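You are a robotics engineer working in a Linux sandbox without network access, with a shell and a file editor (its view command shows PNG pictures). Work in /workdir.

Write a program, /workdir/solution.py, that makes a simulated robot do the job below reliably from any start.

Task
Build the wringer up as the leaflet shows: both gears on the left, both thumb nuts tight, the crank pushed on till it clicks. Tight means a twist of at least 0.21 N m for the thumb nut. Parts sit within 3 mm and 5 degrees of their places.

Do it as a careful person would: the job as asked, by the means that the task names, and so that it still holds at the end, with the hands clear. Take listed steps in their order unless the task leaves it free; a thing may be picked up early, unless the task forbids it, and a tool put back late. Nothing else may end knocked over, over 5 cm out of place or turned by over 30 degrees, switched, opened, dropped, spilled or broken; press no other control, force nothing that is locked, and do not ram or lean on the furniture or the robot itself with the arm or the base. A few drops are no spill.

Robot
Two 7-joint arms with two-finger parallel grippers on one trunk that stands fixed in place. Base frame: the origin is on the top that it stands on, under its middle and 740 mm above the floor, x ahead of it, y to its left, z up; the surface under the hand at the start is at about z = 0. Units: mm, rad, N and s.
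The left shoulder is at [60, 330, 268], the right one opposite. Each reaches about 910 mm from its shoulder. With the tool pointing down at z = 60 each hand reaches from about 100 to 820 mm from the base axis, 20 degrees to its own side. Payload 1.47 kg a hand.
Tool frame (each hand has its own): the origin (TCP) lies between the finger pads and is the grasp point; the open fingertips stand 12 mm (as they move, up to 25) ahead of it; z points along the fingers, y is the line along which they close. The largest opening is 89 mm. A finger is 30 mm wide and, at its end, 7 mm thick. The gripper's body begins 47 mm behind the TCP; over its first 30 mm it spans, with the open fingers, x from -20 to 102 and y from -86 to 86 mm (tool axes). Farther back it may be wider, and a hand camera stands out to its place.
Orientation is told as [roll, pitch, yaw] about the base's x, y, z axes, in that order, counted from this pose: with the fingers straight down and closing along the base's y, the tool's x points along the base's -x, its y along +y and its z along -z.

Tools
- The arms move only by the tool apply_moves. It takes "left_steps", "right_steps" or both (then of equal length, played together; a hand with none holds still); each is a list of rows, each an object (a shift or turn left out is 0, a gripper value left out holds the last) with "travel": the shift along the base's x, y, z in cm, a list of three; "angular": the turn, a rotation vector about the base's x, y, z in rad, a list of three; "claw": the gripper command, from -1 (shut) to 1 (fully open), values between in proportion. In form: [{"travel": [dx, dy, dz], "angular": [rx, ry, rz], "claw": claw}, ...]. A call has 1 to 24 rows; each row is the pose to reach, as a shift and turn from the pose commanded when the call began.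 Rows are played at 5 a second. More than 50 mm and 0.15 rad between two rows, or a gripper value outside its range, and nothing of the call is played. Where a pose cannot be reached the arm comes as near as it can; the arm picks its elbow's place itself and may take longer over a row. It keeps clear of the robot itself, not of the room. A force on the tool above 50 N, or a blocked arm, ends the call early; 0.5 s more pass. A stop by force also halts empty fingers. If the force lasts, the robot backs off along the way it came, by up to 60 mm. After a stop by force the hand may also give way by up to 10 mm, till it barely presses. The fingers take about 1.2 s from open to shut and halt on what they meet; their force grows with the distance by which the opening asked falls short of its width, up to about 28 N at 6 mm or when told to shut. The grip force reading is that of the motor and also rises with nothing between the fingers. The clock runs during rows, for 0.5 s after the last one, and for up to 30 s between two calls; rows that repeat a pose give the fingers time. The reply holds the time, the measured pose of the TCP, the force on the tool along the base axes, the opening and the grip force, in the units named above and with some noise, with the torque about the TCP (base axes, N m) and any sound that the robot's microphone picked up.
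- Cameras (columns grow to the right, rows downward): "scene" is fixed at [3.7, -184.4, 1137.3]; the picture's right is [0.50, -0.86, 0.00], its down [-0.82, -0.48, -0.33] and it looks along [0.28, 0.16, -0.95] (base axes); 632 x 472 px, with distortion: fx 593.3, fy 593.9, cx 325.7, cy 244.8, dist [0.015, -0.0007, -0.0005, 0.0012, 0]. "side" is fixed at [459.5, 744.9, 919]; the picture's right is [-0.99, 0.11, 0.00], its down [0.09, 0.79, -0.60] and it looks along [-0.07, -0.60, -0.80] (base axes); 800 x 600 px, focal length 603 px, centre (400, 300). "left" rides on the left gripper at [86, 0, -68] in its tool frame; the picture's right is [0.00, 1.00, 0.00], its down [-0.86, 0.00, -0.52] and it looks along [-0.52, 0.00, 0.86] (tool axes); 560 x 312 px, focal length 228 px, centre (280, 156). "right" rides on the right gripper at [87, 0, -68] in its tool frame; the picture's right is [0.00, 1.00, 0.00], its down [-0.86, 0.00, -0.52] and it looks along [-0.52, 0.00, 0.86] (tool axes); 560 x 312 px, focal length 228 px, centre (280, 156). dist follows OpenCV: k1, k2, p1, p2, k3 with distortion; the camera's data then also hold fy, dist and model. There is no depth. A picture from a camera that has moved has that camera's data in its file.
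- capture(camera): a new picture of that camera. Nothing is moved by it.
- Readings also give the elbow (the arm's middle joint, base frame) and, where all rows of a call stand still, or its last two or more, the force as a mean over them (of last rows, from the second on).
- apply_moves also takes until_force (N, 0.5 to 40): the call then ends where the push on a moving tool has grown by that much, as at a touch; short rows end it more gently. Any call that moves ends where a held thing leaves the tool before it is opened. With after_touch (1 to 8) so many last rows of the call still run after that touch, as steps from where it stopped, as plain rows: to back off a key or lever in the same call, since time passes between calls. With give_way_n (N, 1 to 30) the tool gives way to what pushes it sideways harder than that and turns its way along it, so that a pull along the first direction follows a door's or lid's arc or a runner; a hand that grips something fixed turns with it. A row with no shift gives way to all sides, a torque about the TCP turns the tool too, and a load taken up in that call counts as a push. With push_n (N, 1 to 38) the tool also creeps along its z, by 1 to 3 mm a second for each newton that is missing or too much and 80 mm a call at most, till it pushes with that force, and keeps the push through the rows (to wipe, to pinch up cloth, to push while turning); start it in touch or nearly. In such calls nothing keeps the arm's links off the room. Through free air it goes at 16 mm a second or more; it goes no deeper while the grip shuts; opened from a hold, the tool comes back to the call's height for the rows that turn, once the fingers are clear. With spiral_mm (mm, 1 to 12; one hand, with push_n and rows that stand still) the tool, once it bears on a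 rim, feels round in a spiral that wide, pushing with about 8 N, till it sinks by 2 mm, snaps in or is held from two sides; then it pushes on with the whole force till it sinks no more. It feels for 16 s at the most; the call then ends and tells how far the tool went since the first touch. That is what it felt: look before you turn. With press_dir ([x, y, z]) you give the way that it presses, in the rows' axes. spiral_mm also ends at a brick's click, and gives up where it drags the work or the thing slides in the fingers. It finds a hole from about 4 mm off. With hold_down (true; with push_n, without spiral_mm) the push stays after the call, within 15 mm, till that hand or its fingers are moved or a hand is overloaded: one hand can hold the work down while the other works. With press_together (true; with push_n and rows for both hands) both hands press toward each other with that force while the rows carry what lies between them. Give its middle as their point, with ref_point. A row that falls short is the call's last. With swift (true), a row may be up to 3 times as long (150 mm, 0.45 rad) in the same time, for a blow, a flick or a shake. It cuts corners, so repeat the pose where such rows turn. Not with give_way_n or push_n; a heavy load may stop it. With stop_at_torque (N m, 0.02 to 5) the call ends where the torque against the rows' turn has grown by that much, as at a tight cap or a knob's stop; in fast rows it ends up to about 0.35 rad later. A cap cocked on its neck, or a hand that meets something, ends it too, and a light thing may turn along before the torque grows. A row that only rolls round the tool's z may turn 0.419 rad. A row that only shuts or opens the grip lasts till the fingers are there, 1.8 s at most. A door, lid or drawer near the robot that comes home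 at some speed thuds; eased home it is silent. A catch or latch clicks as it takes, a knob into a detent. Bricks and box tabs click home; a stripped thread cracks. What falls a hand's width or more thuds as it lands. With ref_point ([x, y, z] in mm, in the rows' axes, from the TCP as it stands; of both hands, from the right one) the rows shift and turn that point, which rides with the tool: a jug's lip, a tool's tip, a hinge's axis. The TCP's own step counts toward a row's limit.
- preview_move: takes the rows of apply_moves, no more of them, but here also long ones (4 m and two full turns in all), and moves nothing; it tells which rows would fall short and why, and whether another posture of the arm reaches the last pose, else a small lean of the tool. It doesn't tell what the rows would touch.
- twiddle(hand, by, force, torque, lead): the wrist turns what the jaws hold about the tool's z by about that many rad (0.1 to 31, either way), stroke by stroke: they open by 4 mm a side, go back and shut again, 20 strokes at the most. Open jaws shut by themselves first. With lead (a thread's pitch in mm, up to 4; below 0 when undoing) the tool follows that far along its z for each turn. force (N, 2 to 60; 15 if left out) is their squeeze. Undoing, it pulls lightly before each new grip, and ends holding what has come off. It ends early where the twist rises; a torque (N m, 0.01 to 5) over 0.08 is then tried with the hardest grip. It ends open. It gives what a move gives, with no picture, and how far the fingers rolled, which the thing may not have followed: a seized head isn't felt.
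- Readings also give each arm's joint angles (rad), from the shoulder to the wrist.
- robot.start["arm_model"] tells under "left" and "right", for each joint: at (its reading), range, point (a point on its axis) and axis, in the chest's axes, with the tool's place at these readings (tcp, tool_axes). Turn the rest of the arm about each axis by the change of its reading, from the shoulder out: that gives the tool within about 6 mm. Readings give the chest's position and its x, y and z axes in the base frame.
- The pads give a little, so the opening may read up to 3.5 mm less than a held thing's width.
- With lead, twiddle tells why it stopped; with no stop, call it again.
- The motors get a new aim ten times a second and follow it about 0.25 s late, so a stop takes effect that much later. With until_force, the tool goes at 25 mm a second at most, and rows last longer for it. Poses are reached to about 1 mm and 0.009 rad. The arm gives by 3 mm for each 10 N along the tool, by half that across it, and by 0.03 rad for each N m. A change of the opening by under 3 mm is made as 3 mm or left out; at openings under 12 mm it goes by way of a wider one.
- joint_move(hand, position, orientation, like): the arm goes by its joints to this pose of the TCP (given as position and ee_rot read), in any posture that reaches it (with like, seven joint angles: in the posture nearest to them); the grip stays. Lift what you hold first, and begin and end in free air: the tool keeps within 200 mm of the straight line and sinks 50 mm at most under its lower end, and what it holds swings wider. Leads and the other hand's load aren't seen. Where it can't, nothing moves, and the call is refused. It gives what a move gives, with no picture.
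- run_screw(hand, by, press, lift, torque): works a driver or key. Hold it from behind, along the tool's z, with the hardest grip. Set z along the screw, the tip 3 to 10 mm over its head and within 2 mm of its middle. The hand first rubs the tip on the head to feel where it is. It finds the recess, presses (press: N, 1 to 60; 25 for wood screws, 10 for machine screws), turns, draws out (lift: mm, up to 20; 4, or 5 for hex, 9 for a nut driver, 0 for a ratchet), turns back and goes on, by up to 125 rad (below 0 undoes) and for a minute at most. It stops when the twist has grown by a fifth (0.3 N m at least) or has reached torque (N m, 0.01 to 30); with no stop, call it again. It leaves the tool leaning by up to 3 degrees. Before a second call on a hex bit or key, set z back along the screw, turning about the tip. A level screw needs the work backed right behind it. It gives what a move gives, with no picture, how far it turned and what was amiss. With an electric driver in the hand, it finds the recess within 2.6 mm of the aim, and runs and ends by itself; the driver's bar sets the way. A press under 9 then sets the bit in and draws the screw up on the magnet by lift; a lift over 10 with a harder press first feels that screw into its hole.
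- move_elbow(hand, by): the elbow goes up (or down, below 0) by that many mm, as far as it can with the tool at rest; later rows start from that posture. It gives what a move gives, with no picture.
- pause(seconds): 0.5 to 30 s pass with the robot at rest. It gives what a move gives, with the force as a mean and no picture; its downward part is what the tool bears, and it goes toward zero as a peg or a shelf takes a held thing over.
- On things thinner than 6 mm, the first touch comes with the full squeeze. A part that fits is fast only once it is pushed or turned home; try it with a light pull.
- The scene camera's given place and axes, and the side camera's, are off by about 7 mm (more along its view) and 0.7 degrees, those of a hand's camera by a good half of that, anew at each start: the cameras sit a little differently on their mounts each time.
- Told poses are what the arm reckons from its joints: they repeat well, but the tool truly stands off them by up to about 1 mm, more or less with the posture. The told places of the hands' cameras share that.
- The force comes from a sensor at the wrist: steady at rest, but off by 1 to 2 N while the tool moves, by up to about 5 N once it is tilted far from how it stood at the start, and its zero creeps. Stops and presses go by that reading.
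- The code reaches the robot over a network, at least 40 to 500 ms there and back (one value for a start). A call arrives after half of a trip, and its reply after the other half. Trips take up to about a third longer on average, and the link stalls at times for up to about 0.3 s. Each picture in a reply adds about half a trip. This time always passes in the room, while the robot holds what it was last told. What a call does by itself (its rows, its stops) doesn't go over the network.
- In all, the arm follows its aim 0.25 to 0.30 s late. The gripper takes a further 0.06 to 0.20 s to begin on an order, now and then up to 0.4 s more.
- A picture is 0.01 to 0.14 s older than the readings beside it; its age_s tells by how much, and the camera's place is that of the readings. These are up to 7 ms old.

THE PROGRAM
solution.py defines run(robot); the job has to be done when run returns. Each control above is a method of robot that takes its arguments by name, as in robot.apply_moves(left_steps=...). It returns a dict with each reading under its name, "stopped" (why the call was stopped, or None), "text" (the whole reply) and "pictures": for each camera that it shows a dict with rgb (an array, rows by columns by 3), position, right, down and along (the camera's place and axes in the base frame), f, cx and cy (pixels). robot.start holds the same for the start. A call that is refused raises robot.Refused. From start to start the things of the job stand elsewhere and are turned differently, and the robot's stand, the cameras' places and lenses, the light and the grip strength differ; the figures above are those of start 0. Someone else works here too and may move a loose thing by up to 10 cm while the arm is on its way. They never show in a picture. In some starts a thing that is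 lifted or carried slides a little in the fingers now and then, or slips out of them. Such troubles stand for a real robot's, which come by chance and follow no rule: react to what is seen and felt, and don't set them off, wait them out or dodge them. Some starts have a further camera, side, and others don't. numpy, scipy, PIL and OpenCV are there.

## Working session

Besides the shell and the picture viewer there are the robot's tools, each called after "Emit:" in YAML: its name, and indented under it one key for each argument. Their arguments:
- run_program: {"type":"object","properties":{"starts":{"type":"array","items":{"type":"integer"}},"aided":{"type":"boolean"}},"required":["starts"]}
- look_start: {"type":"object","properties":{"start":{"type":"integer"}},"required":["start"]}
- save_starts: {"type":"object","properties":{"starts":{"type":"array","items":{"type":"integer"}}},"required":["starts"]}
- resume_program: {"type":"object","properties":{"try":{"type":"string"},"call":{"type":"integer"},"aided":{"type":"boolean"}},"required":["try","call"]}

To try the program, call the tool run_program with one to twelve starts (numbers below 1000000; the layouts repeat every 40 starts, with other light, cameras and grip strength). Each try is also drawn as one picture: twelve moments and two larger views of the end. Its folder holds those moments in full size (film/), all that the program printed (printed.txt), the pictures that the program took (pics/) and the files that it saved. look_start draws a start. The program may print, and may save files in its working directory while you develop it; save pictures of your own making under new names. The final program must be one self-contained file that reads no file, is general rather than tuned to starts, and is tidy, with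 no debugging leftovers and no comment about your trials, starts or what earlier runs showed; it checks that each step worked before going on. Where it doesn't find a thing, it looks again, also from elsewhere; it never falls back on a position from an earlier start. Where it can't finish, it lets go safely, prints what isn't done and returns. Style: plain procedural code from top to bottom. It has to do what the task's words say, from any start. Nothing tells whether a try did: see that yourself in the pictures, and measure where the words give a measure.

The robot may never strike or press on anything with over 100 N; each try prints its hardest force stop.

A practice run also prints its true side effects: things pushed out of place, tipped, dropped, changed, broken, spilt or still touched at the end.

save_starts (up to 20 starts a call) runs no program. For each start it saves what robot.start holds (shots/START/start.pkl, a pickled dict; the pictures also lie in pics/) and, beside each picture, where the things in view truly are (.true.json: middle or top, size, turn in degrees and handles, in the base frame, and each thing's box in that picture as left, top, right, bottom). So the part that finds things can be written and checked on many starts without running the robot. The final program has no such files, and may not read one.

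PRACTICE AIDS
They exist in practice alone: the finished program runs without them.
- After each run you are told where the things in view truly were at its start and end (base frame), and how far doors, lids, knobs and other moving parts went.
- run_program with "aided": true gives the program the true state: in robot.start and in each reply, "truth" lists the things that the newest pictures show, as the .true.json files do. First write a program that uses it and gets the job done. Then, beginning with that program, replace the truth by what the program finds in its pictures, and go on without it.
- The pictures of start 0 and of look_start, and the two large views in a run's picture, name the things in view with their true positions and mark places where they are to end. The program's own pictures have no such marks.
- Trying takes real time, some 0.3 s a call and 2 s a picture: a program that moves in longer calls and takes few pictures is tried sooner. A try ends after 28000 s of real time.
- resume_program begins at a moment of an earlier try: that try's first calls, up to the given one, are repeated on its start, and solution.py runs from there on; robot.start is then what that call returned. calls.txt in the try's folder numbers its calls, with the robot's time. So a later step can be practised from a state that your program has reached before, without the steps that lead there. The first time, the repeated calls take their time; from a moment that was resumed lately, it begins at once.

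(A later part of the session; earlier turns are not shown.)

```bash
cd /workdir && cat src/40_see.py
```

```text
# ---------------------------------------------------------------- pictures

# Hue and its leeway in degrees, and the saturation from which a colour counts, against the table's grey.
COLOURS = {GREEN: (135, 36, 0.22), BRASS: (36, 16, 0.36), BLUE: (222, 24, 0.34), RED: (5, 11, 0.45),
           ORANGE: (19, 8, 0.5), TAN: (31, 9, 0.36), CREAM: (44, 22, 0.12)}
OPPONENTS = np.array([[0.25, 0.25, 0.25], [1.2, -1.2, 0], [0.5, 0.5, -1]], np.float32).T


def told_camera(picture):
    return pose(picture["position"], squared_up([picture["right"], picture["down"], picture["along"]]))


def outlook(hand, *moves):
    """Where a hand's camera is and what of the robot stands before it, now or after moves of hands to joints."""
    stance = {side: joints_of(side) for side in HANDS}
    tools, widths = {side: tool_of(side) for side in HANDS}, {side: opening_of(side) for side in HANDS}
    for side, joints in moves:
        stance[side], tools[side] = joints, tool_poses(world.arms[side], joints[None])[0]
        widths[side] = widths[side] if world.load[side] else WIDE_OPEN
    arms = [placed_balls(side, stance[side][None], np.zeros((0, 4))) for side in HANDS]
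    return Record(hand=hand, tool=tools[hand], camera=tools[hand] @ world.lenses[hand] @ world.mounts[hand],
                  **world.optics[hand],
                  screens=[Record(shape=gripper(round(widths[side]), side != hand), pose=tools[side])
                           for side in HANDS],
                  balls=np.vstack([np.column_stack([points[0], radii]) for points, radii in arms]))


def make_view(hand, picture):
    """The outlook with its picture, whose colours are set against the table's grey."""
    rgb = cv2.GaussianBlur(picture["rgb"].astype(np.float32), (0, 0), 0.7) + 2
    level = rgb.mean(2)
    grey = (np.abs(np.log(rgb / level[..., None])).max(2) < 0.16) & (level > 60) & (rgb.max(2) < 245)
    if grey.sum() > 500:
        rgb = rgb / np.median(rgb[grey & (level >= np.median(level[grey]))], 0)
    else:
        rgb = rgb / np.percentile(level, 80)
    view = outlook(hand)
    view.told = told_camera(picture)
    view.camera = view.told @ world.mounts[hand]
    view.hsv, view.opponent, view.likeness = cv2.cvtColor(np.float32(rgb), cv2.COLOR_RGB2HSV), rgb @ OPPONENTS, {}
    view.glare = np.clip(level / 25 - 7.9, 0, 1) * np.clip(view.hsv[..., 2] * 8 - 9, 0, 1)
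    return view


def snap(*hands):
    act("pause", seconds=0.5)
    return [make_view(hand, world.robot.capture(camera=hand)["pictures"][hand]) for hand in hands]


def likeness(view, tint):
    """From 0 to 1, how well each pixel suits a tint."""
    if tint not in view.likeness:
        hue, saturation, value = view.hsv.transpose(2, 0, 1)
        if tint in COLOURS:
            wanted, leeway, least = COLOURS[tint]
            off = ((hue - wanted + 180) % 360 - 180) / leeway
            suits = np.exp(-off ** 4) * np.clip(saturation / least * 1.4 - 0.8, 0, 1) * np.clip(value * 14 - 0.8, 0, 1)
        else:
            suits = np.clip(value * 5 - 0.8, 0, 1)
        if tint in (BRASS, RED, TAN, CREAM):
            suits = np.maximum(suits, view.glare)
        if tint in (STEEL, CREAM, WHITE):
            suits = suits * np.clip(5 - saturation * 10, 0, 1)
        view.likeness[tint] = (np.clip(2 - value * 3, 0, 1) if tint == DARK else suits).astype(np.float32)
    return view.likeness[tint]


def project(view, points):
    local = carry(invert(view.camera), points)
    depth = np.maximum(local[..., 2], 1e-3)
    return local[..., :2] / depth[..., None] * view.focal + view.centre, depth


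def on_level(view, pixels, height):
    """Where the rays through these pixels come down to a height."""
    rays = np.column_stack([(pixels - view.centre) / view.focal, np.ones(len(pixels))]) @ view.camera[:3, :3].T
    eye = view.camera[:3, 3]
    return eye + rays * ((eye[2] - height) / np.maximum(-rays[:, 2], 1e-3))[:, None]


def sample(image, pixels):
    return map_coordinates(image, [pixels[..., 1], pixels[..., 0]], order=1, mode="nearest")


def in_sight(view, points, things, rim=4):
    """Which points lie in the picture with neither the robot nor one of the things before them."""
    pixels, depth = project(view, points)
    seen = (depth > 25) & (pixels > rim).all(1) & (pixels < view.size - 1 - rim).all(1)
    eye = view.camera[:3, 3]
    for grow, group in ((0.8, view.screens), (-0.2, things)):
        for thing in group:
            back = invert(thing.pose)
            seen[seen] = ~blocked(thing.shape, carry(back, eye), carry(back, points[seen]), grow)
    rays, centres = points[seen] - eye, view.balls[:, :3] - eye
    length = np.linalg.norm(rays, axis=1, keepdims=True)
    along = np.clip(rays @ centres.T / length, 0, length)
    seen[seen] = ((centres ** 2).sum(1) - along * (2 * rays @ centres.T / length - along)
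                  > (view.balls[:, 3] + 4) ** 2).all(1)
    return seen


# ---------------------------------------------------------------- fitting solids to edges

def visible_edges(view, thing, others, spacing=2.5):
    """Points along the edges of a thing that the view shows, with their normals in the picture."""
    shape, eye = thing.shape, carry(invert(thing.pose), view.camera[:3, 3])
    rows = np.vstack([creases(shape), limbs(shape, eye)])
    pixel = np.linalg.norm(rows[:, :3] - eye, axis=1) / view.focal
    rows = rows[np.diff(np.floor(np.cumsum(np.minimum(EDGE_STEP / pixel / spacing, 1))), prepend=0) > 0]
    rows = rows[in_sight(view, carry(thing.pose, rows[:, :3]), [thing, *others])]
    rays = rows[:, :3] - eye
    across = np.cross(unit(rays), rows[:, 3:6])
    weight = np.linalg.norm(across, axis=1)
    across = unit(across * np.sign((across * rows[:, 6:9]).sum(1, keepdims=True)))
    pixel = np.linalg.norm(rays, axis=1, keepdims=True) / view.focal
    contour, near_contour = (~blocked(shape, eye, eye + 3 * (rays + across * step), 0) for step in (0.3, 3 * pixel))
    use = (contour | ~near_contour) & (weight > 0.25)
    points = carry(thing.pose, rows[use, :3])
    pixels, depth = project(view, points)
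    along = unit(project(view, points + 0.1 * rows[use, 3:6] @ thing.pose[:3, :3].T)[0] - pixels)
    normal = along[:, ::-1] * [1, -1]
    outward = project(view, points + 0.1 * across[use] @ thing.pose[:3, :3].T)[0] - pixels
    normal *= np.sign((normal * outward).sum(1, keepdims=True))
    slope = np.column_stack([normal * view.focal, -(normal * (pixels - view.centre)).sum(1)]) / depth[:, None]
    return Record(points=points, pixels=pixels, normal=normal, slope=slope @ view.camera[:3, :3].T,
                  tint=rows[use, 9].astype(int), contour=contour[use],
                  weight=weight[use] * np.where(contour[use], 1, 0.5) * np.clip(EDGE_STEP / pixel[use, 0] / 2, 1, 2))


def edge_profiles(view, edges, reach):
    """For steps along each normal: where exactly an edge peaks there, and how much it looks like the thing's."""
    steps = np.arange(-reach - 2, reach + 2.1, 0.5)
    pixels = edges.pixels[:, None] + steps[:, None] * edges.normal[:, None]
    colour = np.stack([sample(view.opponent[..., channel], pixels) for channel in range(3)], 2)
    suits = np.zeros(pixels.shape[:2])
    for tint in set(edges.tint):
        suits[edges.tint == tint] = sample(likeness(view, tint), pixels[edges.tint == tint])
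    change = np.linalg.norm(colour[:, 4:-2] - colour[:, 2:-4], axis=2)
    before, here, after = change[:, :-2], change[:, 1:-1], change[:, 2:]
    inner, outer = suits[:, :-8], suits[:, 8:]
    lone = (edges.contour & (edges.tint != WHITE) & (edges.tint != STEEL))[:, None]
    strength = here / np.clip(colour[:, 4:-4, 0] + 0.3, 0.5, 1)
    strength = np.clip(strength / 0.08 - 0.2, 0, 1) * (0.7 + 0.3 * np.minimum(strength / 0.25, 1))
    merit = (here >= before) & (here > after)
    merit = merit * strength * np.minimum(1.3 * inner, 1) * (1 - 0.6 * outer * lone)
    return steps[4:-4] + 0.25 * (before - after) / np.minimum(before - 2 * here + after, -1e-6), merit


def twist_rows(edges, pivot):
    """How far each edge point moves in the picture for a shift and a turn in the pivot's axes."""
    axes = pivot[:3, :3]
    return np.hstack([edges.slope @ axes, np.cross(edges.points - pivot[:3, 3], edges.slope) @ axes])


def leeway(mm, degrees):
    return np.concatenate([np.broadcast_to(mm, 3), np.radians(np.broadcast_to(degrees, 3))])


def fit(views, thing, spread, reaches, pivot=None, anchors=(), others=(), view_spread=(0.05, 0.01),
        mount_spread=(0.01, 0.005)):
    """Moves a thing, the hands and their cameras, each within its spread, till the edges suit the pictures.

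    spread holds in the pivot's axes. The anchors stand still and lend their edges; the others only hide.
    A thing in a hand goes with that hand's view. Gives the thing's pose, the share of its outline that
    the pictures bear out, its uncertainty and the corrections of the cameras' mounts.
    """
    pivot = pose(middle(thing)) if pivot is None else pivot
    spreads = np.concatenate([spread] + [leeway(*mount_spread)] * 2 + [leeway(*view_spread)] * len(views))
    change = np.zeros((len(spreads) // 6, 6))
    links = [[(3 + index, view.tool), (1 + HANDS.index(view.hand), view.camera)] for index, view in enumerate(views)]
    own_links = [link[0] for link, view in zip(links, views) if view.hand == getattr(thing, "hand", None)][-1:]
    own_links.append((0, pivot))

    def moved(start, chain):
        for block, about in chain[::-1]:
            start = nudge(about, change[block]) @ invert(about) @ start
        return start

    for reach in reaches:
        now = Record(shape=thing.shape, pose=moved(thing.pose, own_links))
        rows, found, merit, weight, outline = [], [], [], [], []
        for view, chain in zip(views, links):
            view = Record(**{**vars(view), "camera": moved(view.camera, chain)})
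            for subject in (now, *anchors):
                edges = visible_edges(view, subject, [one for one in (now, *anchors, *others) if one is not subject],
                                      2.5 if subject is now else 5)
                block_rows = np.zeros((len(edges.points), *change.shape))
                for sign, (block, about) in [(-1, link) for link in chain] + [(1, link) for link in own_links]:
                    if sign < 0 or subject is now:
                        block_rows[:, block] += sign * twist_rows(edges, about)
                places, merits = edge_profiles(view, edges, reach)
                rows.append(block_rows.reshape(-1, len(spreads)))
                found.append(places)
                merit.append(merits)
                weight.append(edges.weight * np.where(edges.tint == STEEL, 0.4, 1))
                outline.append(edges.contour * np.where(edges.tint == thing.shape.tint[0], 1, 0.5) * (subject is now))
        rows, found, merit, weight, outline = map(np.concatenate, (rows, found, merit, weight, outline))
        step, every = np.zeros(len(spreads)), np.arange(len(rows))
        for width in reach * np.array([0.6, 0.5, 0.4, 0.3]):
            scores = merit * np.exp(-0.5 * ((found - (rows @ step)[:, None]) / width) ** 2)
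            best = scores.argmax(1)
            weighted = rows.T * (weight * scores[every, best] / max(width, 0.8) ** 2)
            information = weighted @ rows + np.diag(spreads ** -2.0)
            step = np.linalg.solve(information, weighted @ found[every, best] - change.ravel() / spreads ** 2)
        change += step.reshape(-1, 6)
    borne = (merit * (np.abs(found - (rows @ step)[:, None]) < 1.2)).max(1, initial=0)
    return Record(pose=moved(thing.pose, own_links), support=np.minimum(borne / 0.5, 1) @ outline / (outline.sum() + 2),
                  seen=outline.sum(), doubt=np.sqrt(np.diag(np.linalg.inv(information))[:6]),
                  mounts={hand: nudge(np.eye(4), change[1 + index]) for index, hand in enumerate(HANDS)})


# ---------------------------------------------------------------- finding things

def rested(kind, down, height=0):
    """The pose of a kind that lies with this direction down, its middle over the origin."""
    axis = np.cross(down, -Z)
    tilt = turn(unit(axis) if axis.any() else Y, np.degrees(np.arccos(np.clip(down @ -Z, -1, 1))))
    points = carry(tilt, hulls(kind.shape).reshape(-1, 3))
    centre = carry(tilt, (kind.shape.low + kind.shape.high) / 2)
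    return shift(-centre[0], -centre[1], height - points[:, 2].min()) @ tilt


def open_ground(view, things, within=950):
    """The pixels that show the table's level with nothing known before it."""
    columns, lines = np.meshgrid(*(np.arange(1.5, size, 4) for size in view.size))
    points = on_level(view, np.column_stack([columns.ravel(), lines.ravel()]), 11)
    free = in_sight(view, points, things, 0) & (np.linalg.norm(points - view.camera[:3, 3], axis=1) < within)
    return cv2.resize(free.reshape(lines.shape).astype(np.float32), tuple(view.size)) > 0.99


def brightness(view, tint):
    """A picture in which things of a tint stand out as bright."""
    if tint in (WHITE, CREAM):
        pale = np.log(view.hsv[..., 2] + 0.15) * 2.5 + likeness(view, CREAM) * 0.3
        return pale - 2 * (1 - likeness(view, WHITE))
    return likeness(view, tint)


def outline_match(view, kind, free, place, lies, slide):
    """Slides each way to lie over the level around a place; gives for each the best score and its pose.

    The score is the share of the outline that lies on a step up to the kind's colour.
    """
    eye, size = view.camera[:3, 3], np.linalg.norm(kind.shape.high - kind.shape.low)
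    cell = max(project(view, place)[1] / view.focal * 0.8, size / 90)
    pieces = hulls(kind.shape)[kind.shape.tint == kind.tint]
    outlines = []
    for lie in lies:
        rays = carry(shift(*place[:2]) @ lie, pieces) - eye
        outlines.append((eye + rays * (place[2] - eye[2]) / np.minimum(rays[..., 2:], -20) - place)[..., :2] / cell)
    half, margin = int(min(np.abs(outlines).max(), 120)) + 2, int(slide / cell) + 1
    grid = np.arange(-half - margin, half + margin + 1) * cell
    pixels = project(view, place + np.stack([*np.meshgrid(grid, grid), np.zeros((len(grid),) * 2)], 2))[0]
    pixels = pixels.astype(np.float32)
    flat = cv2.remap(brightness(view, kind.tint), pixels, None, cv2.INTER_LINEAR, borderMode=cv2.BORDER_REPLICATE)
    known = cv2.remap(free.astype(np.float32), pixels, None, cv2.INTER_LINEAR)
    down, right = np.gradient(cv2.GaussianBlur(flat, (0, 0), 0.8))
    scale = known / np.maximum(np.hypot(down, right), 0.14)
    flux = -np.gradient(down * scale, axis=0) - np.gradient(right * scale, axis=1)
    filled = (np.clip(flat, 0, 1) - 1) * known if kind.tint in COLOURS and kind.tint != CREAM else 0 * flat
    results = []
    for lie, outline in zip(lies, outlines):
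        stencil = np.zeros((2 * half + 1,) * 2, np.uint8)
        for piece in outline:
            cv2.fillConvexPoly(stencil, cv2.convexHull(np.round((piece + half) * 16).astype(np.int32)), 1, shift=4)
        stencil = cv2.GaussianBlur(stencil.astype(np.float32), (0, 0), 0.6)
        length = np.hypot(*np.gradient(stencil)).sum() + 1
        scores = cv2.matchTemplate(flux / length + filled / (stencil.sum() + 1), stencil, cv2.TM_CCORR)
        line, column = np.unravel_index(scores.argmax(), scores.shape)
        results.append((float(scores.max()), shift(*place[:2] + (np.array([column, line]) - margin) * cell) @ lie))
    return results


def detect(view, kind, free, near, lie, angles, slide):
    """The best score and pose of a thing of this kind that lies so near a place."""
    found = shift(*near[:2]) @ lie
    for turns, reach in ((angles, slide), ((-6, -3, 0, 3, 6) if len(angles) > 1 else (0,), 8)):
        place = middle(Record(shape=kind.shape, pose=found))
        lies = [turn(Z, angle) @ shift(*-place[:2]) @ found for angle in turns]
        score, found = max(outline_match(view, kind, free, place, lies, reach), key=lambda one: one[0])
    return score, found


def search_upright(views, kind, xs, ys):
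    """Tries a large thing at each place of a grid, facing the robot, and fits it where its edges step most."""
    rows = creases(kind.shape)
    rows = rows[rows[:, 9] == kind.tint]
    rows = rows[::len(rows) // 90]
    pairs = np.stack([rows[:, :3] - 7 * rows[:, 6:9], rows[:, :3] + 7 * rows[:, 6:9]])
    grid = np.array([(x, y, 0) for x in xs for y in ys], np.float32)
    images = [np.pad(np.where(open_ground(view, [], 1e9), brightness(view, kind.tint), np.nan), 1,
                     constant_values=np.nan) for view in views]
    best = -np.inf, None
    for angle in range(-12, 13, 3):
        lie, total = turn(Z, angle) @ rested(kind, kind.rests[0]), 0
        for view, image in zip(views, images):
            pixels = project(view, carry(lie, pairs)[:, :, None] + grid)[0]
            pixels = np.clip(pixels + 1.5, 0, view.size + 1).astype(int)
            inner, outer = image[pixels[..., 1], pixels[..., 0]]
            total = total + np.nansum(np.clip(inner - outer, -0.5, 0.5), 0)
        best = max(best, (total.max(), pose(grid[total.argmax()]) @ lie), key=lambda one: one[0])
    return fit(views, Record(shape=kind.shape, pose=best[1]), leeway((10, 10, 1), (0.2, 0.2, 3)), (6, 4, 3, 2),
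               mount_spread=(2, 0.3))


def plan_look(target, reach, span, aside_of):
    """Plans for a steep, clear view of the ground within span of the target, well aside of some cameras."""
    ground = target + span * np.array([X, Y, -X, -Y, 0 * X])
    plans = []
    for farther, dip in ((1, 80), (1, 62), (1.3, 80), (1, 48), (1.3, 60), (1.6, 72), (1.5, 42)):
        for plan in aims("left", target, [(reach * farther, dip)]) + aims("right", target, [(reach * farther, dip)]):
            view = outlook(plan.hand, (plan.hand, plan.track[0]))
            view.screens = [view.screens[HANDS.index(plan.hand)]]
            if all(unit(target - camera[:3, 3]) @ view.camera[:3, 2] < 0.86 for camera in aside_of):
                plan.hidden = 1 - in_sight(view, ground, tall_things()).mean()
                plan.cost += 4 * plan.hidden + farther - dip / 40
                plans.append(plan)
        if any(plan.hidden == 0 for plan in plans):
            break
    return sorted(plans, key=effort)
```

```bash
cd /workdir && cat src/45_map.py src/50_hold.py
```

```text
# ---------------------------------------------------------------- the map of the table

def new_part(kind, place=None):
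    return Record(kind=kind, shape=kind.shape, pose=place, hand=None, sure=False, fitted=False, support=0)


def is_large(kind):
    return np.max(kind.shape.high - kind.shape.low) > 60


def heading_of(matrix):
    return np.degrees(np.arctan2(-matrix[0, 1], matrix[1, 1]))


def tall_things(without=None):
    return [thing for thing in obstacles(without) if thing.shape.high[2] > 45]


def map_cells(height):
    xs, ys = np.arange(0, 800, MAP_CELL), world.frame.pose[1, 3] + np.arange(-WORK_SPAN, WORK_SPAN, MAP_CELL)
    return np.stack(np.broadcast_arrays(xs[:, None], ys, float(height)), 2)


def overhead(views, height):
    """The mean of the views as seen from straight above, sharp at one height, without the known things."""
    points, total, weights = map_cells(height), 0, 1e-9
    for view in views:
        pixels, depth = project(view, points)
        pixels = pixels.astype(np.float32)
        weight = cv2.remap(open_ground(view, obstacles()).astype(np.float32), pixels, None, cv2.INTER_LINEAR)
        weight = (weight * (depth > 50) * (300 / np.maximum(depth, 100)) ** 2)[..., None]
        total = total + weight * cv2.remap(cv2.cvtColor(view.hsv, cv2.COLOR_HSV2RGB), pixels, None, cv2.INTER_LINEAR)
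        weights = weights + weight
    return Record(points=points, known=weights[..., 0] > 0.01, likeness={}, glare=0,
                  hsv=cv2.cvtColor(np.float32(total / weights), cv2.COLOR_RGB2HSV))


def table_top(views):
    """Which cells of the map lie on the table."""
    plan = overhead(views, 0)
    grey = cv2.erode(np.uint8(plan.known & (plan.hsv[..., 1] < 0.3)), np.ones((5, 5), np.uint8))
    outline = max(cv2.findContours(grey, cv2.RETR_EXTERNAL, cv2.CHAIN_APPROX_SIMPLE)[0], key=cv2.contourArea)
    return cv2.fillConvexPoly(0 * grey, cv2.convexHull(outline), 1) > 0


def leads(views, kind):
    """Places where the map shows a patch of a kind's colour and size, the likeliest first."""
    points = carry(rested(kind, kind.rests[0], kind.rack), hulls(kind.shape)[kind.shape.tint == kind.tint])
    extent, large = np.ptp(points, axis=(0, 1))[:2], is_large(kind)
    plan = overhead(views, points[..., 2].mean() if large else 10)
    bright = brightness(plan, kind.tint)
    if kind.tint in (WHITE, CREAM):
        bright = np.clip(bright - np.median(bright[plan.known]), -0.2, 1)
    bright, extent = np.float32(bright * plan.known * world.table), extent if large else np.minimum(extent, 20)
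    scores = []
    for angle in range(0, 180, 6 if large else 180):
        core, whole = (cv2.fillConvexPoly(np.zeros((121, 121), np.float32), np.int32(
            cv2.boxPoints(((60, 60), extent / MAP_CELL + rim, angle)).round()), 1) for rim in (0, 9))
        scores.append(cv2.filter2D(bright, -1, core / core.sum() - 0.7 * (whole - core) / (whole - core).sum()))
    scores, places = np.max(scores, 0), []
    while len(places) < 12 and scores.max() > 0.08:
        places.append(plan.points[np.unravel_index(scores.argmax(), scores.shape)])
        scores[np.linalg.norm(plan.points - places[-1], axis=2) < (40 if large else 26)] = 0
    return places


def showing(views, thing, most=4):
    """The nearest views in which a good part of the thing is in sight."""
    points = carry(thing.pose, balls(thing.shape)[:, :3])
    shares = [in_sight(view, points, tall_things(thing)).mean() for view in views]
    ranges = [apart(view.camera, thing.pose) / max(share, 0.01) for view, share in zip(views, shares)]
    return [views[index] for index in np.argsort(ranges)[:most] if shares[index] > 0.3]


def examine(views, part, reaches=(5, 3, 2), slide=6):
    """Fits a lying part to the views that show it."""
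    views, part.support = showing(views, part), 0
    if views:
        loose = part.kind is BOARD
        upright = pose(middle(part)) @ turn(Z, heading_of(part.pose))
        spread = leeway((slide, slide, 2 if loose else 0.4), (0.7, 2, 4) if loose else (0.5, 0.5, 10))
        result = fit(views, part, spread, reaches, upright, others=tall_things(part), view_spread=(0.6, 0.08))
        part.pose, part.support = result.pose, result.support


def identify(views, place, kinds):
    """The part, of one of these kinds and lying in any way, that suits the views best near a place."""
    guesses = []
    for view, kind in itertools.product(views, kinds):
        free, slide = open_ground(view, obstacles()), 38 if is_large(kind) else 22
        centre = pose(kind.shape.centre[kind.shape.tint == kind.tint].mean(0))
        for down, height in itertools.product(kind.rests, {kind.rack, 0}):
            angles = np.arange(0, max(kind.turns, 1) if down @ Z < -0.99 else 360, 10)
            score, found = detect(view, kind, free, place, rested(kind, down, height), angles, slide)
            guesses.append((score, new_part(kind, found)))
            if kind.turns == 360:
                about = pose((found @ centre)[:3, 3])
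                guesses.append((score, new_part(kind, about @ HALF_TURNS[1] @ invert(about) @ found)))
    parts = [part for _, part in sorted(guesses, key=lambda guess: -guess[0])[:6 * len(views)]]
    for part in parts:
        examine(views, part)
    return max(parts, key=lambda part: part.support + 0.04 * part.pose[2, 2])


def missing(kinds):
    return [part for part in world.parts if part.kind in kinds and not part.sure]


def claim(found):
    """Enters a sighting in the map, with the rack that it lies on."""
    for part in missing([found.kind])[:1]:
        part.pose, part.support, part.sure = found.pose, found.support, True
        if part.kind.turns == 180 and part.pose[1, 1] < 0:
            part.pose = part.pose @ HALF_TURNS[1]
        level = pose(part.pose[:3, 3]) @ turn(Z, heading_of(part.pose))
        if part.kind.rack and carry(part.pose, corners(part.shape))[:, 2].min() > 7:
            world.racks.append(Record(shape=CRADLE if part.kind in (DRIVEN, TOP) else RACK, pose=level))


def look_closely(place, kinds):
    """Looks at a place, from up to three sides, till it is clear what lies there; gives the views."""
    views = []
    for enough in (0.86, 0.74, 0.62):
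        more = view_from(plan_look(place, 280 if is_large(kinds[0]) else 200, 25, [view.camera for view in views]))
        if not more:
            break
        views += more
        found = identify(views, place, kinds)
        if found.support > enough:
            claim(found)
        if not 0.25 + 0.1 * len(views) < found.support <= enough:
            break
    return views


def follow_leads(views):
    fresh = []
    for kinds in FAMILIES:
        if views and missing(kinds):
            for place in leads(views, kinds[0])[:len(missing(kinds)) + 2]:
                if missing(kinds) and room(place[None], 0, [part for part in world.parts if part.sure]) > 4:
                    fresh += look_closely(place, kinds)
    return fresh


def survey(centre, scatter):
    """Views of the whole table from high above."""
    views = []
    for hand in HANDS:
        side = np.sign(world.arms[hand].shoulder[1])
        for x, y in ((190, 560), (470, 500), (470, 170), (200, 130)):
            target = np.array([x, centre + side * y, 0]) + world.dice.uniform(-1, 1, 3) * [scatter, scatter, 0]
            views += view_from(sorted(aims(hand, target, ((450, 85), (520, 70))), key=effort))
        park(hand)
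    return views


def calibrate(views):
    """Looks at the frame from very different sides, to learn how the cameras sit on the hands."""
    for hand in HANDS:
        plans = aims(hand, middle(world.frame), ((290, 55), (300, 85), (380, 45), (480, 35)))
        chosen = sorted(plans, key=effort)[:1]
        while len(chosen) < min(5, len(plans)):
            chosen.append(max(plans, key=lambda plan: min(
                np.linalg.norm(difference(plan.path[0], other.path[0])[1]) for other in chosen) - 0.5 * plan.cost))
        views += [view for plan in chosen for view in view_from([plan])]
        park(hand)
    result = fit(views, world.frame, leeway((5, 5, 0.6), (0.05, 0.05, 2)), (6, 4, 3, 2, 2), others=[world.leaflet],
                 view_spread=(0.5, 0.08), mount_spread=((3, 3, 6), 0.4))
    world.frame.pose, world.mounts = result.pose, result.mounts
    for view in views:
        view.camera = view.told @ world.mounts[view.hand]


def map_table():
    """Finds the frame, the leaflet and the parts. What lies beyond them is kept clear of, unseen."""
    world.unknown = [Record(shape=solid([box(220, 1200, -1500, 1500, 0, 270, DARK)]), pose=np.eye(4))]
    for hand in HANDS:
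        park(hand)
    views = []
    for scatter in (0, 80, 120):
        views += survey(0, scatter)
        frame = search_upright(views, FRAME, np.arange(150, 650, 10), np.arange(-600, 600, 10))
        x, y = frame.pose[:2, 3]
        leaflet = search_upright(views, LEAFLET, x + np.arange(100, 500, 10), y + np.arange(-300, 300, 10))
        if min(frame.support, leaflet.support) > 0.4:
            break
    else:
        raise Setback("the frame and its leaflet were not found")
    world.frame = Record(shape=FRAME.shape, pose=frame.pose)
    world.leaflet = Record(shape=LEAFLET_STAND, pose=shift(*leaflet.pose[:2, 3]) @ turn(Z, heading_of(leaflet.pose)))
    world.unknown = [Record(shape=solid([box(220, 1200, side * WORK_SPAN, side * 2000, 0, 270, DARK)]), pose=shift(y=y))
                     for side in BOTH]
    world.fixtures += [world.frame, world.leaflet]
    calibrate(views)
    world.table = table_top(views)
    world.unknown = [zone for zone, rim in zip(world.unknown, (-8, 8)) if world.table[:, rim].any()]
    world.parts = [new_part(kind) for kind in KINDS for _ in range(kind.count)]
    follow_leads(follow_leads(views))


def find_again(part):
    """Looks for a part where it was last known to be, and then all over the table."""
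    for scatter in (None, 40, 80, 120):
        if scatter:
            views = survey(np.clip(world.frame.pose[1, 3], -200, 200), scatter)
        else:
            views = [] if part.pose is None else view_from(plan_look(middle(part) * [1, 1, 0], 360, 110, []))
        follow_leads(views)
        if part.sure:
            return
    raise Setback(f"the {part.kind.name} was not found")


# ---------------------------------------------------------------- taking and putting down

# The tool's lean in degrees, how far the fingertips' lower corner then stands behind what they pinch, and a price.
LEANS = ((0, 15.5, 0), (20, 8.6, 0), (35, 3.4, 0), (50, -1.7, 0), (65, -6.9, 0),
         (12, 22, 1.5), (27, 15, 1.5), (42, 6, 1.5), (52, 3, 1.5), (62, 0.5, 1.5))


def way_down(tool):
    """The poses by which the tool comes down to a grasp."""
    way = unit(Z - tool[:3, 2])
    return [pose(way / way[2] * height + 15 * Z) @ tool for height in (70, 25, 0)] + [tool]


def leaning(plan):
    return 0.04 * np.degrees(np.arccos(min(-plan.path[-1][2, 2], 1)))


def reaches(hand, hold, part, lies):
    """The plans that bring the open hand round a part, for each of the poses in which it might lie."""
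    things, plans = obstacles(part) + world.racks + world.unknown, []
    for lie in lies:
        for spare, gap, price in ((16, 5, 0), (11, 1.5, 1), (8, 0, 3)):
            path, rows = way_down(lie @ hold.pose), hand_balls(hold.width + spare)
            if hand_fits(path, rows, things, gap):
                plan = posture(hand, path, rows, things, gap)
                if plan:
                    plans.append(Record(**vars(plan) | {"cost": plan.cost + price + leaning(plan) / 2}, hold=hold,
                                        opening=hold.width + spare, lie=lie))
                    break
    return plans


def fittings(hand, hold, step):
    """The plans that bring a part, so held, to its place in the wringer."""
    plans = []
    for twin in step.kind.twins:
        path = [tool_at(step, twin, invert(hold.pose), stop) for stop in step.stops]
        plan = posture(hand, path, hand_balls(hold.width + 7), obstacles() + world.unknown, 0,
                       spare=1.2 if step.kind is NUT else 0)
        if plan:
            plans.append(Record(**vars(plan) | {"cost": plan.cost + leaning(plan)}, twin=twin))
    return plans


def tool_at(step, twin, grip, stop):
    """Where the tool is when the part in it is so many mm short of its release."""
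    return world.frame.pose @ pose(step.way * stop) @ step.release @ twin @ invert(grip)


def best_pair(firsts, seconds):
    """The cost of the two plans that go best together, and those plans; or None."""
    pairs = [(first.cost + second.cost + 0.25 * np.abs(first.track[0] - second.track[0]).max(), first, second)
             for first in firsts for second in seconds]
    return min(pairs, key=lambda pair: pair[0], default=None)


def plan_transfer(part, lie, offers):
    """The best way to take a part that lies so and to fit it with the same grip, or None."""
    if lie[:3, :3] @ part.kind.ready @ -Z < 0.96:
        return None
    lies = [lie @ twin for twin in part.kind.twins]
    pairs = [best_pair(reaches(hand, hold, part, lies), plans) for hand, hold, plans in offers]
    return min(filter(None, pairs), key=lambda pair: pair[0], default=None)


def is_handy(pair, offers):
    """Whether such a way is not much more awkward than the fitting itself has to be."""
    return pair is not None and pair[0] < min(plan.cost for *_, plans in offers for plan in plans) + 7


def go_in(plan):
    """Moves to the start of a plan whose path leads in among things, and notes the way out."""
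    go(plan)
    world.way_out[plan.hand] = plan.path


def come_out(hand):
    """Leaves by the way that the hand came in."""
    path, world.way_out[hand] = world.way_out[hand], None
    if path:
        way = unit(path[0][:3, 3] - path[-1][:3, 3])
        left = (path[0][:3, 3] - tool_of(hand)[:3, 3]) @ way
        if left > 30:
            glide(hand, pose(18 * unit(path[-2][:3, 3] - path[-1][:3, 3])) @ world.commanded[hand], 8, guard=25)
        if left > 3:
            glide(hand, pose(way * ((path[0][:3, 3] - tool_of(hand)[:3, 3]) @ way)) @ world.commanded[hand], 14)


def come_down(part, plan):
    """Brings the open fingers round a part, looking twice on the way; gives the tool pose that was aimed at."""
    hand, expected = plan.hand, part.pose
    examine(snap(hand), part, (8, 5, 3, 2))
    if part.support > 0.45 and apart(part.pose, expected) < 8:
        plan.lie, expected = part.pose @ invert(expected) @ plan.lie, part.pose
        path = way_down(plan.lie @ plan.hold.pose)
        if glide(hand, path[1], 10, guard=7):
            examine(snap(hand), part, (4, 3, 2))
            if part.support > 0.3 and apart(part.pose, expected) < 4:
                part.pose = expected
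                if all(glide(hand, stop, 10, guard=7) for stop in path[2:]):
                    return path[-1]
                if apart(tool_of(hand), path[-1]) < 3:
                    glide(hand, shift(z=0.7) @ tool_of(hand))
                    return path[-1]
    part.pose = expected
    if "out of reach" in world.reading["text"]:
        world.misses.append(plan)
        raise Setback(f"the {hand} hand does not reach the {part.kind.name}")
    part.sure = False
    raise Setback(f"the {part.kind.name} does not lie as it was seen")


def shut_on(part, hand, width):
    """Shuts a hand on a part of this width; tells whether it is held."""
    set_opening(hand, 0)
    if not width - 4.5 < opening_of(hand) < width + 3:
        return False
    world.load[hand], part.hand, part.width = part, hand, opening_of(hand)
    return True


def pick_up(part, plan):
    hand = plan.hand
    set_opening(hand, plan.opening)
    go_in(plan)
    tool = come_down(part, plan)
    if not shut_on(part, hand, plan.hold.width):
        part.sure = False
        world.misses.append(plan)
        set_opening(hand, plan.opening)
        raise Setback(f"the {part.kind.name} was not caught")
    part.taken = part.grip = shift(z=(tool - tool_of(hand))[:3, 3] @ tool[:3, 2]) @ invert(plan.hold.pose)
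    part.home = plan
    come_out(hand)


def put_down(part, plan):
    hand = part.hand
    go_in(plan)
    path = way_down(plan.lie @ invert(part.grip))
    if glide(hand, path[2], 10, guard=6):
        glide(hand, shift(z=-3) @ path[-1], 3, guard=3)
    if not world.reading["stopped"] and apart(tool_of(hand), path[-1]) > 6:
        world.misses.append(plan)
        raise Setback(f"the {hand} hand does not reach down with the {part.kind.name}")
    let_go(part, sure=False)
    set_opening(hand, plan.opening)
    come_out(hand)
    look_closely(middle(part), [part.kind])


def loose_holds(kind, lie, resting):
    """Ways to take a part that lies so, only to put it down resting so.

    Where the fingertips come down on the table first, a small part is let go that little way above it.
    """
    lying = Record(shape=kind.shape, pose=lie)
    for (lean, behind, price), way, twin, (centre, closing, width) in itertools.product(
            LEANS, BOTH, kind.twins[:6] if kind.turns == 0 else [np.eye(4)], kind.pinches):
        centre, closing = carry(lie @ twin, np.array(centre)), (lie @ twin)[:3, :3] @ closing
        if abs(closing[2]) < (0.6 if is_large(kind) else 0.3) and (lean or way > 0):
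            level, angle = unit(closing * [1, 1, 0]), np.radians(lean)
            back = np.cross(level, Z) * way
            along = -np.cos(angle) * Z - np.sin(angle) * back
            corner = centre * [1, 1, 0] + back * behind + Z * max(centre[2] - 10, 2)
            tips = corner - 15.5 * (np.cos(angle) * back - np.sin(angle) * Z)
            for side in BOTH if kind.turns or (tips - centre) @ along > 0 else ():
                tool = grasp(tips, side * level, along, width).pose
                lifts = [lift for lift in ((0,) if is_large(kind) else (0, 3, 5, 7, 9, 11))
                         if hand_fits([shift(z=lift) @ resting @ invert(lie) @ tool], hand_balls(width + 8), [], 0)]
                if lifts and hand_fits([tool], hand_balls(width + 11), [lying], -0.5):
                    yield Record(pose=invert(lie) @ tool, width=width, lift=lifts[0],
                                 price=price + lifts[0] / 2 + np.linalg.norm(centre - middle(lying)) / 40)


def free_lies(part, resting):
    """Poses on the open table, near the part and the frame, for a part that rests so."""
    inner = cv2.erode(np.uint8(world.table), np.ones((41, 41), np.uint8), borderValue=0) > 0
    spots = map_cells(0)[::14, ::14][inner[::14, ::14]]
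    things, rows = obstacles(part) + world.racks + world.unknown, balls(part.shape)
    spots = spots[(room(spots + 30 * Z, 0, things, 45) > 0) & (spots[:, 0] > 150) & (from_columns(spots) > 190)]
    order = np.linalg.norm(spots - middle(part), axis=1) + np.linalg.norm(spots - middle(world.frame), axis=1)
    for spot, angle in itertools.product(spots[np.argsort(order)[:40]], range(0, 360, 45)):
        lie = pose(spot) @ turn(Z, angle) @ resting
        if room(carry(shift(z=0.6) @ lie, rows[:, :3]), rows[:, 3], things, 25).min() > 0:
            yield lie


def takes(part, holds, lie):
    """Plans to take a part that lies so, by these holds and either hand."""
    return (plan for hold in holds for hand in HANDS for plan in reaches(hand, hold, part, [lie]))


def plan_put(part, resting, serves):
    """The plans to take a part by the easiest hold and to put it down, resting so, where that serves; or None."""
    picks = sorted(takes(part, loose_holds(part.kind, part.pose, resting), part.pose),
                   key=lambda pick: pick.cost + pick.hold.price)[:12]
    lies, useless = list(free_lies(part, resting)) if picks else [], set()
    for pick, index in itertools.product(picks, range(len(lies))):
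        puts = [] if index in useless else reaches(pick.hand, pick.hold, part, [shift(z=pick.hold.lift) @ lies[index]])
        if puts and puts[0].cost < pick.cost + 8:
            if serves(lies[index]):
                return pick, puts[0]
            useless.add(index)
    return None


def plan_relay(part, offers):
    """The plans to put a part down ready for fitting, or else so that it can be turned so next; or None."""
    kind, lying, ready = part.kind, -part.pose[2, :3], rested(part.kind, part.kind.ready)
    upright = lying @ kind.ready > 0.8
    resting = rested(kind, lying) if upright else ready
    plans = plan_put(part, resting,
                     lambda lie: is_handy(plan_transfer(part, lie @ invert(resting) @ ready, offers), offers))
    for down in sorted(kind.rests, key=lambda down: -down @ lying):
        onward = [] if plans or down @ kind.ready > 0.8 else list(loose_holds(kind, rested(kind, down), ready))
        if onward:
            plans = plan_put(part, rested(kind, down), lambda lie: len(list(takes(part, onward, lie))) > len(onward) / 3)
    if plans or upright:
        return plans
    return plan_put(part, rested(kind, lying), lambda lie: apart(lie, part.pose) > 80)


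def relay(part, offers):
    """Moves or turns a part that is not handy to fit from where it lies; tells whether there was a way."""
    plans = plan_relay(part, offers)
    if plans:
        pick_up(part, plans[0])
        put_down(part, plans[1])
    return plans is not None
```

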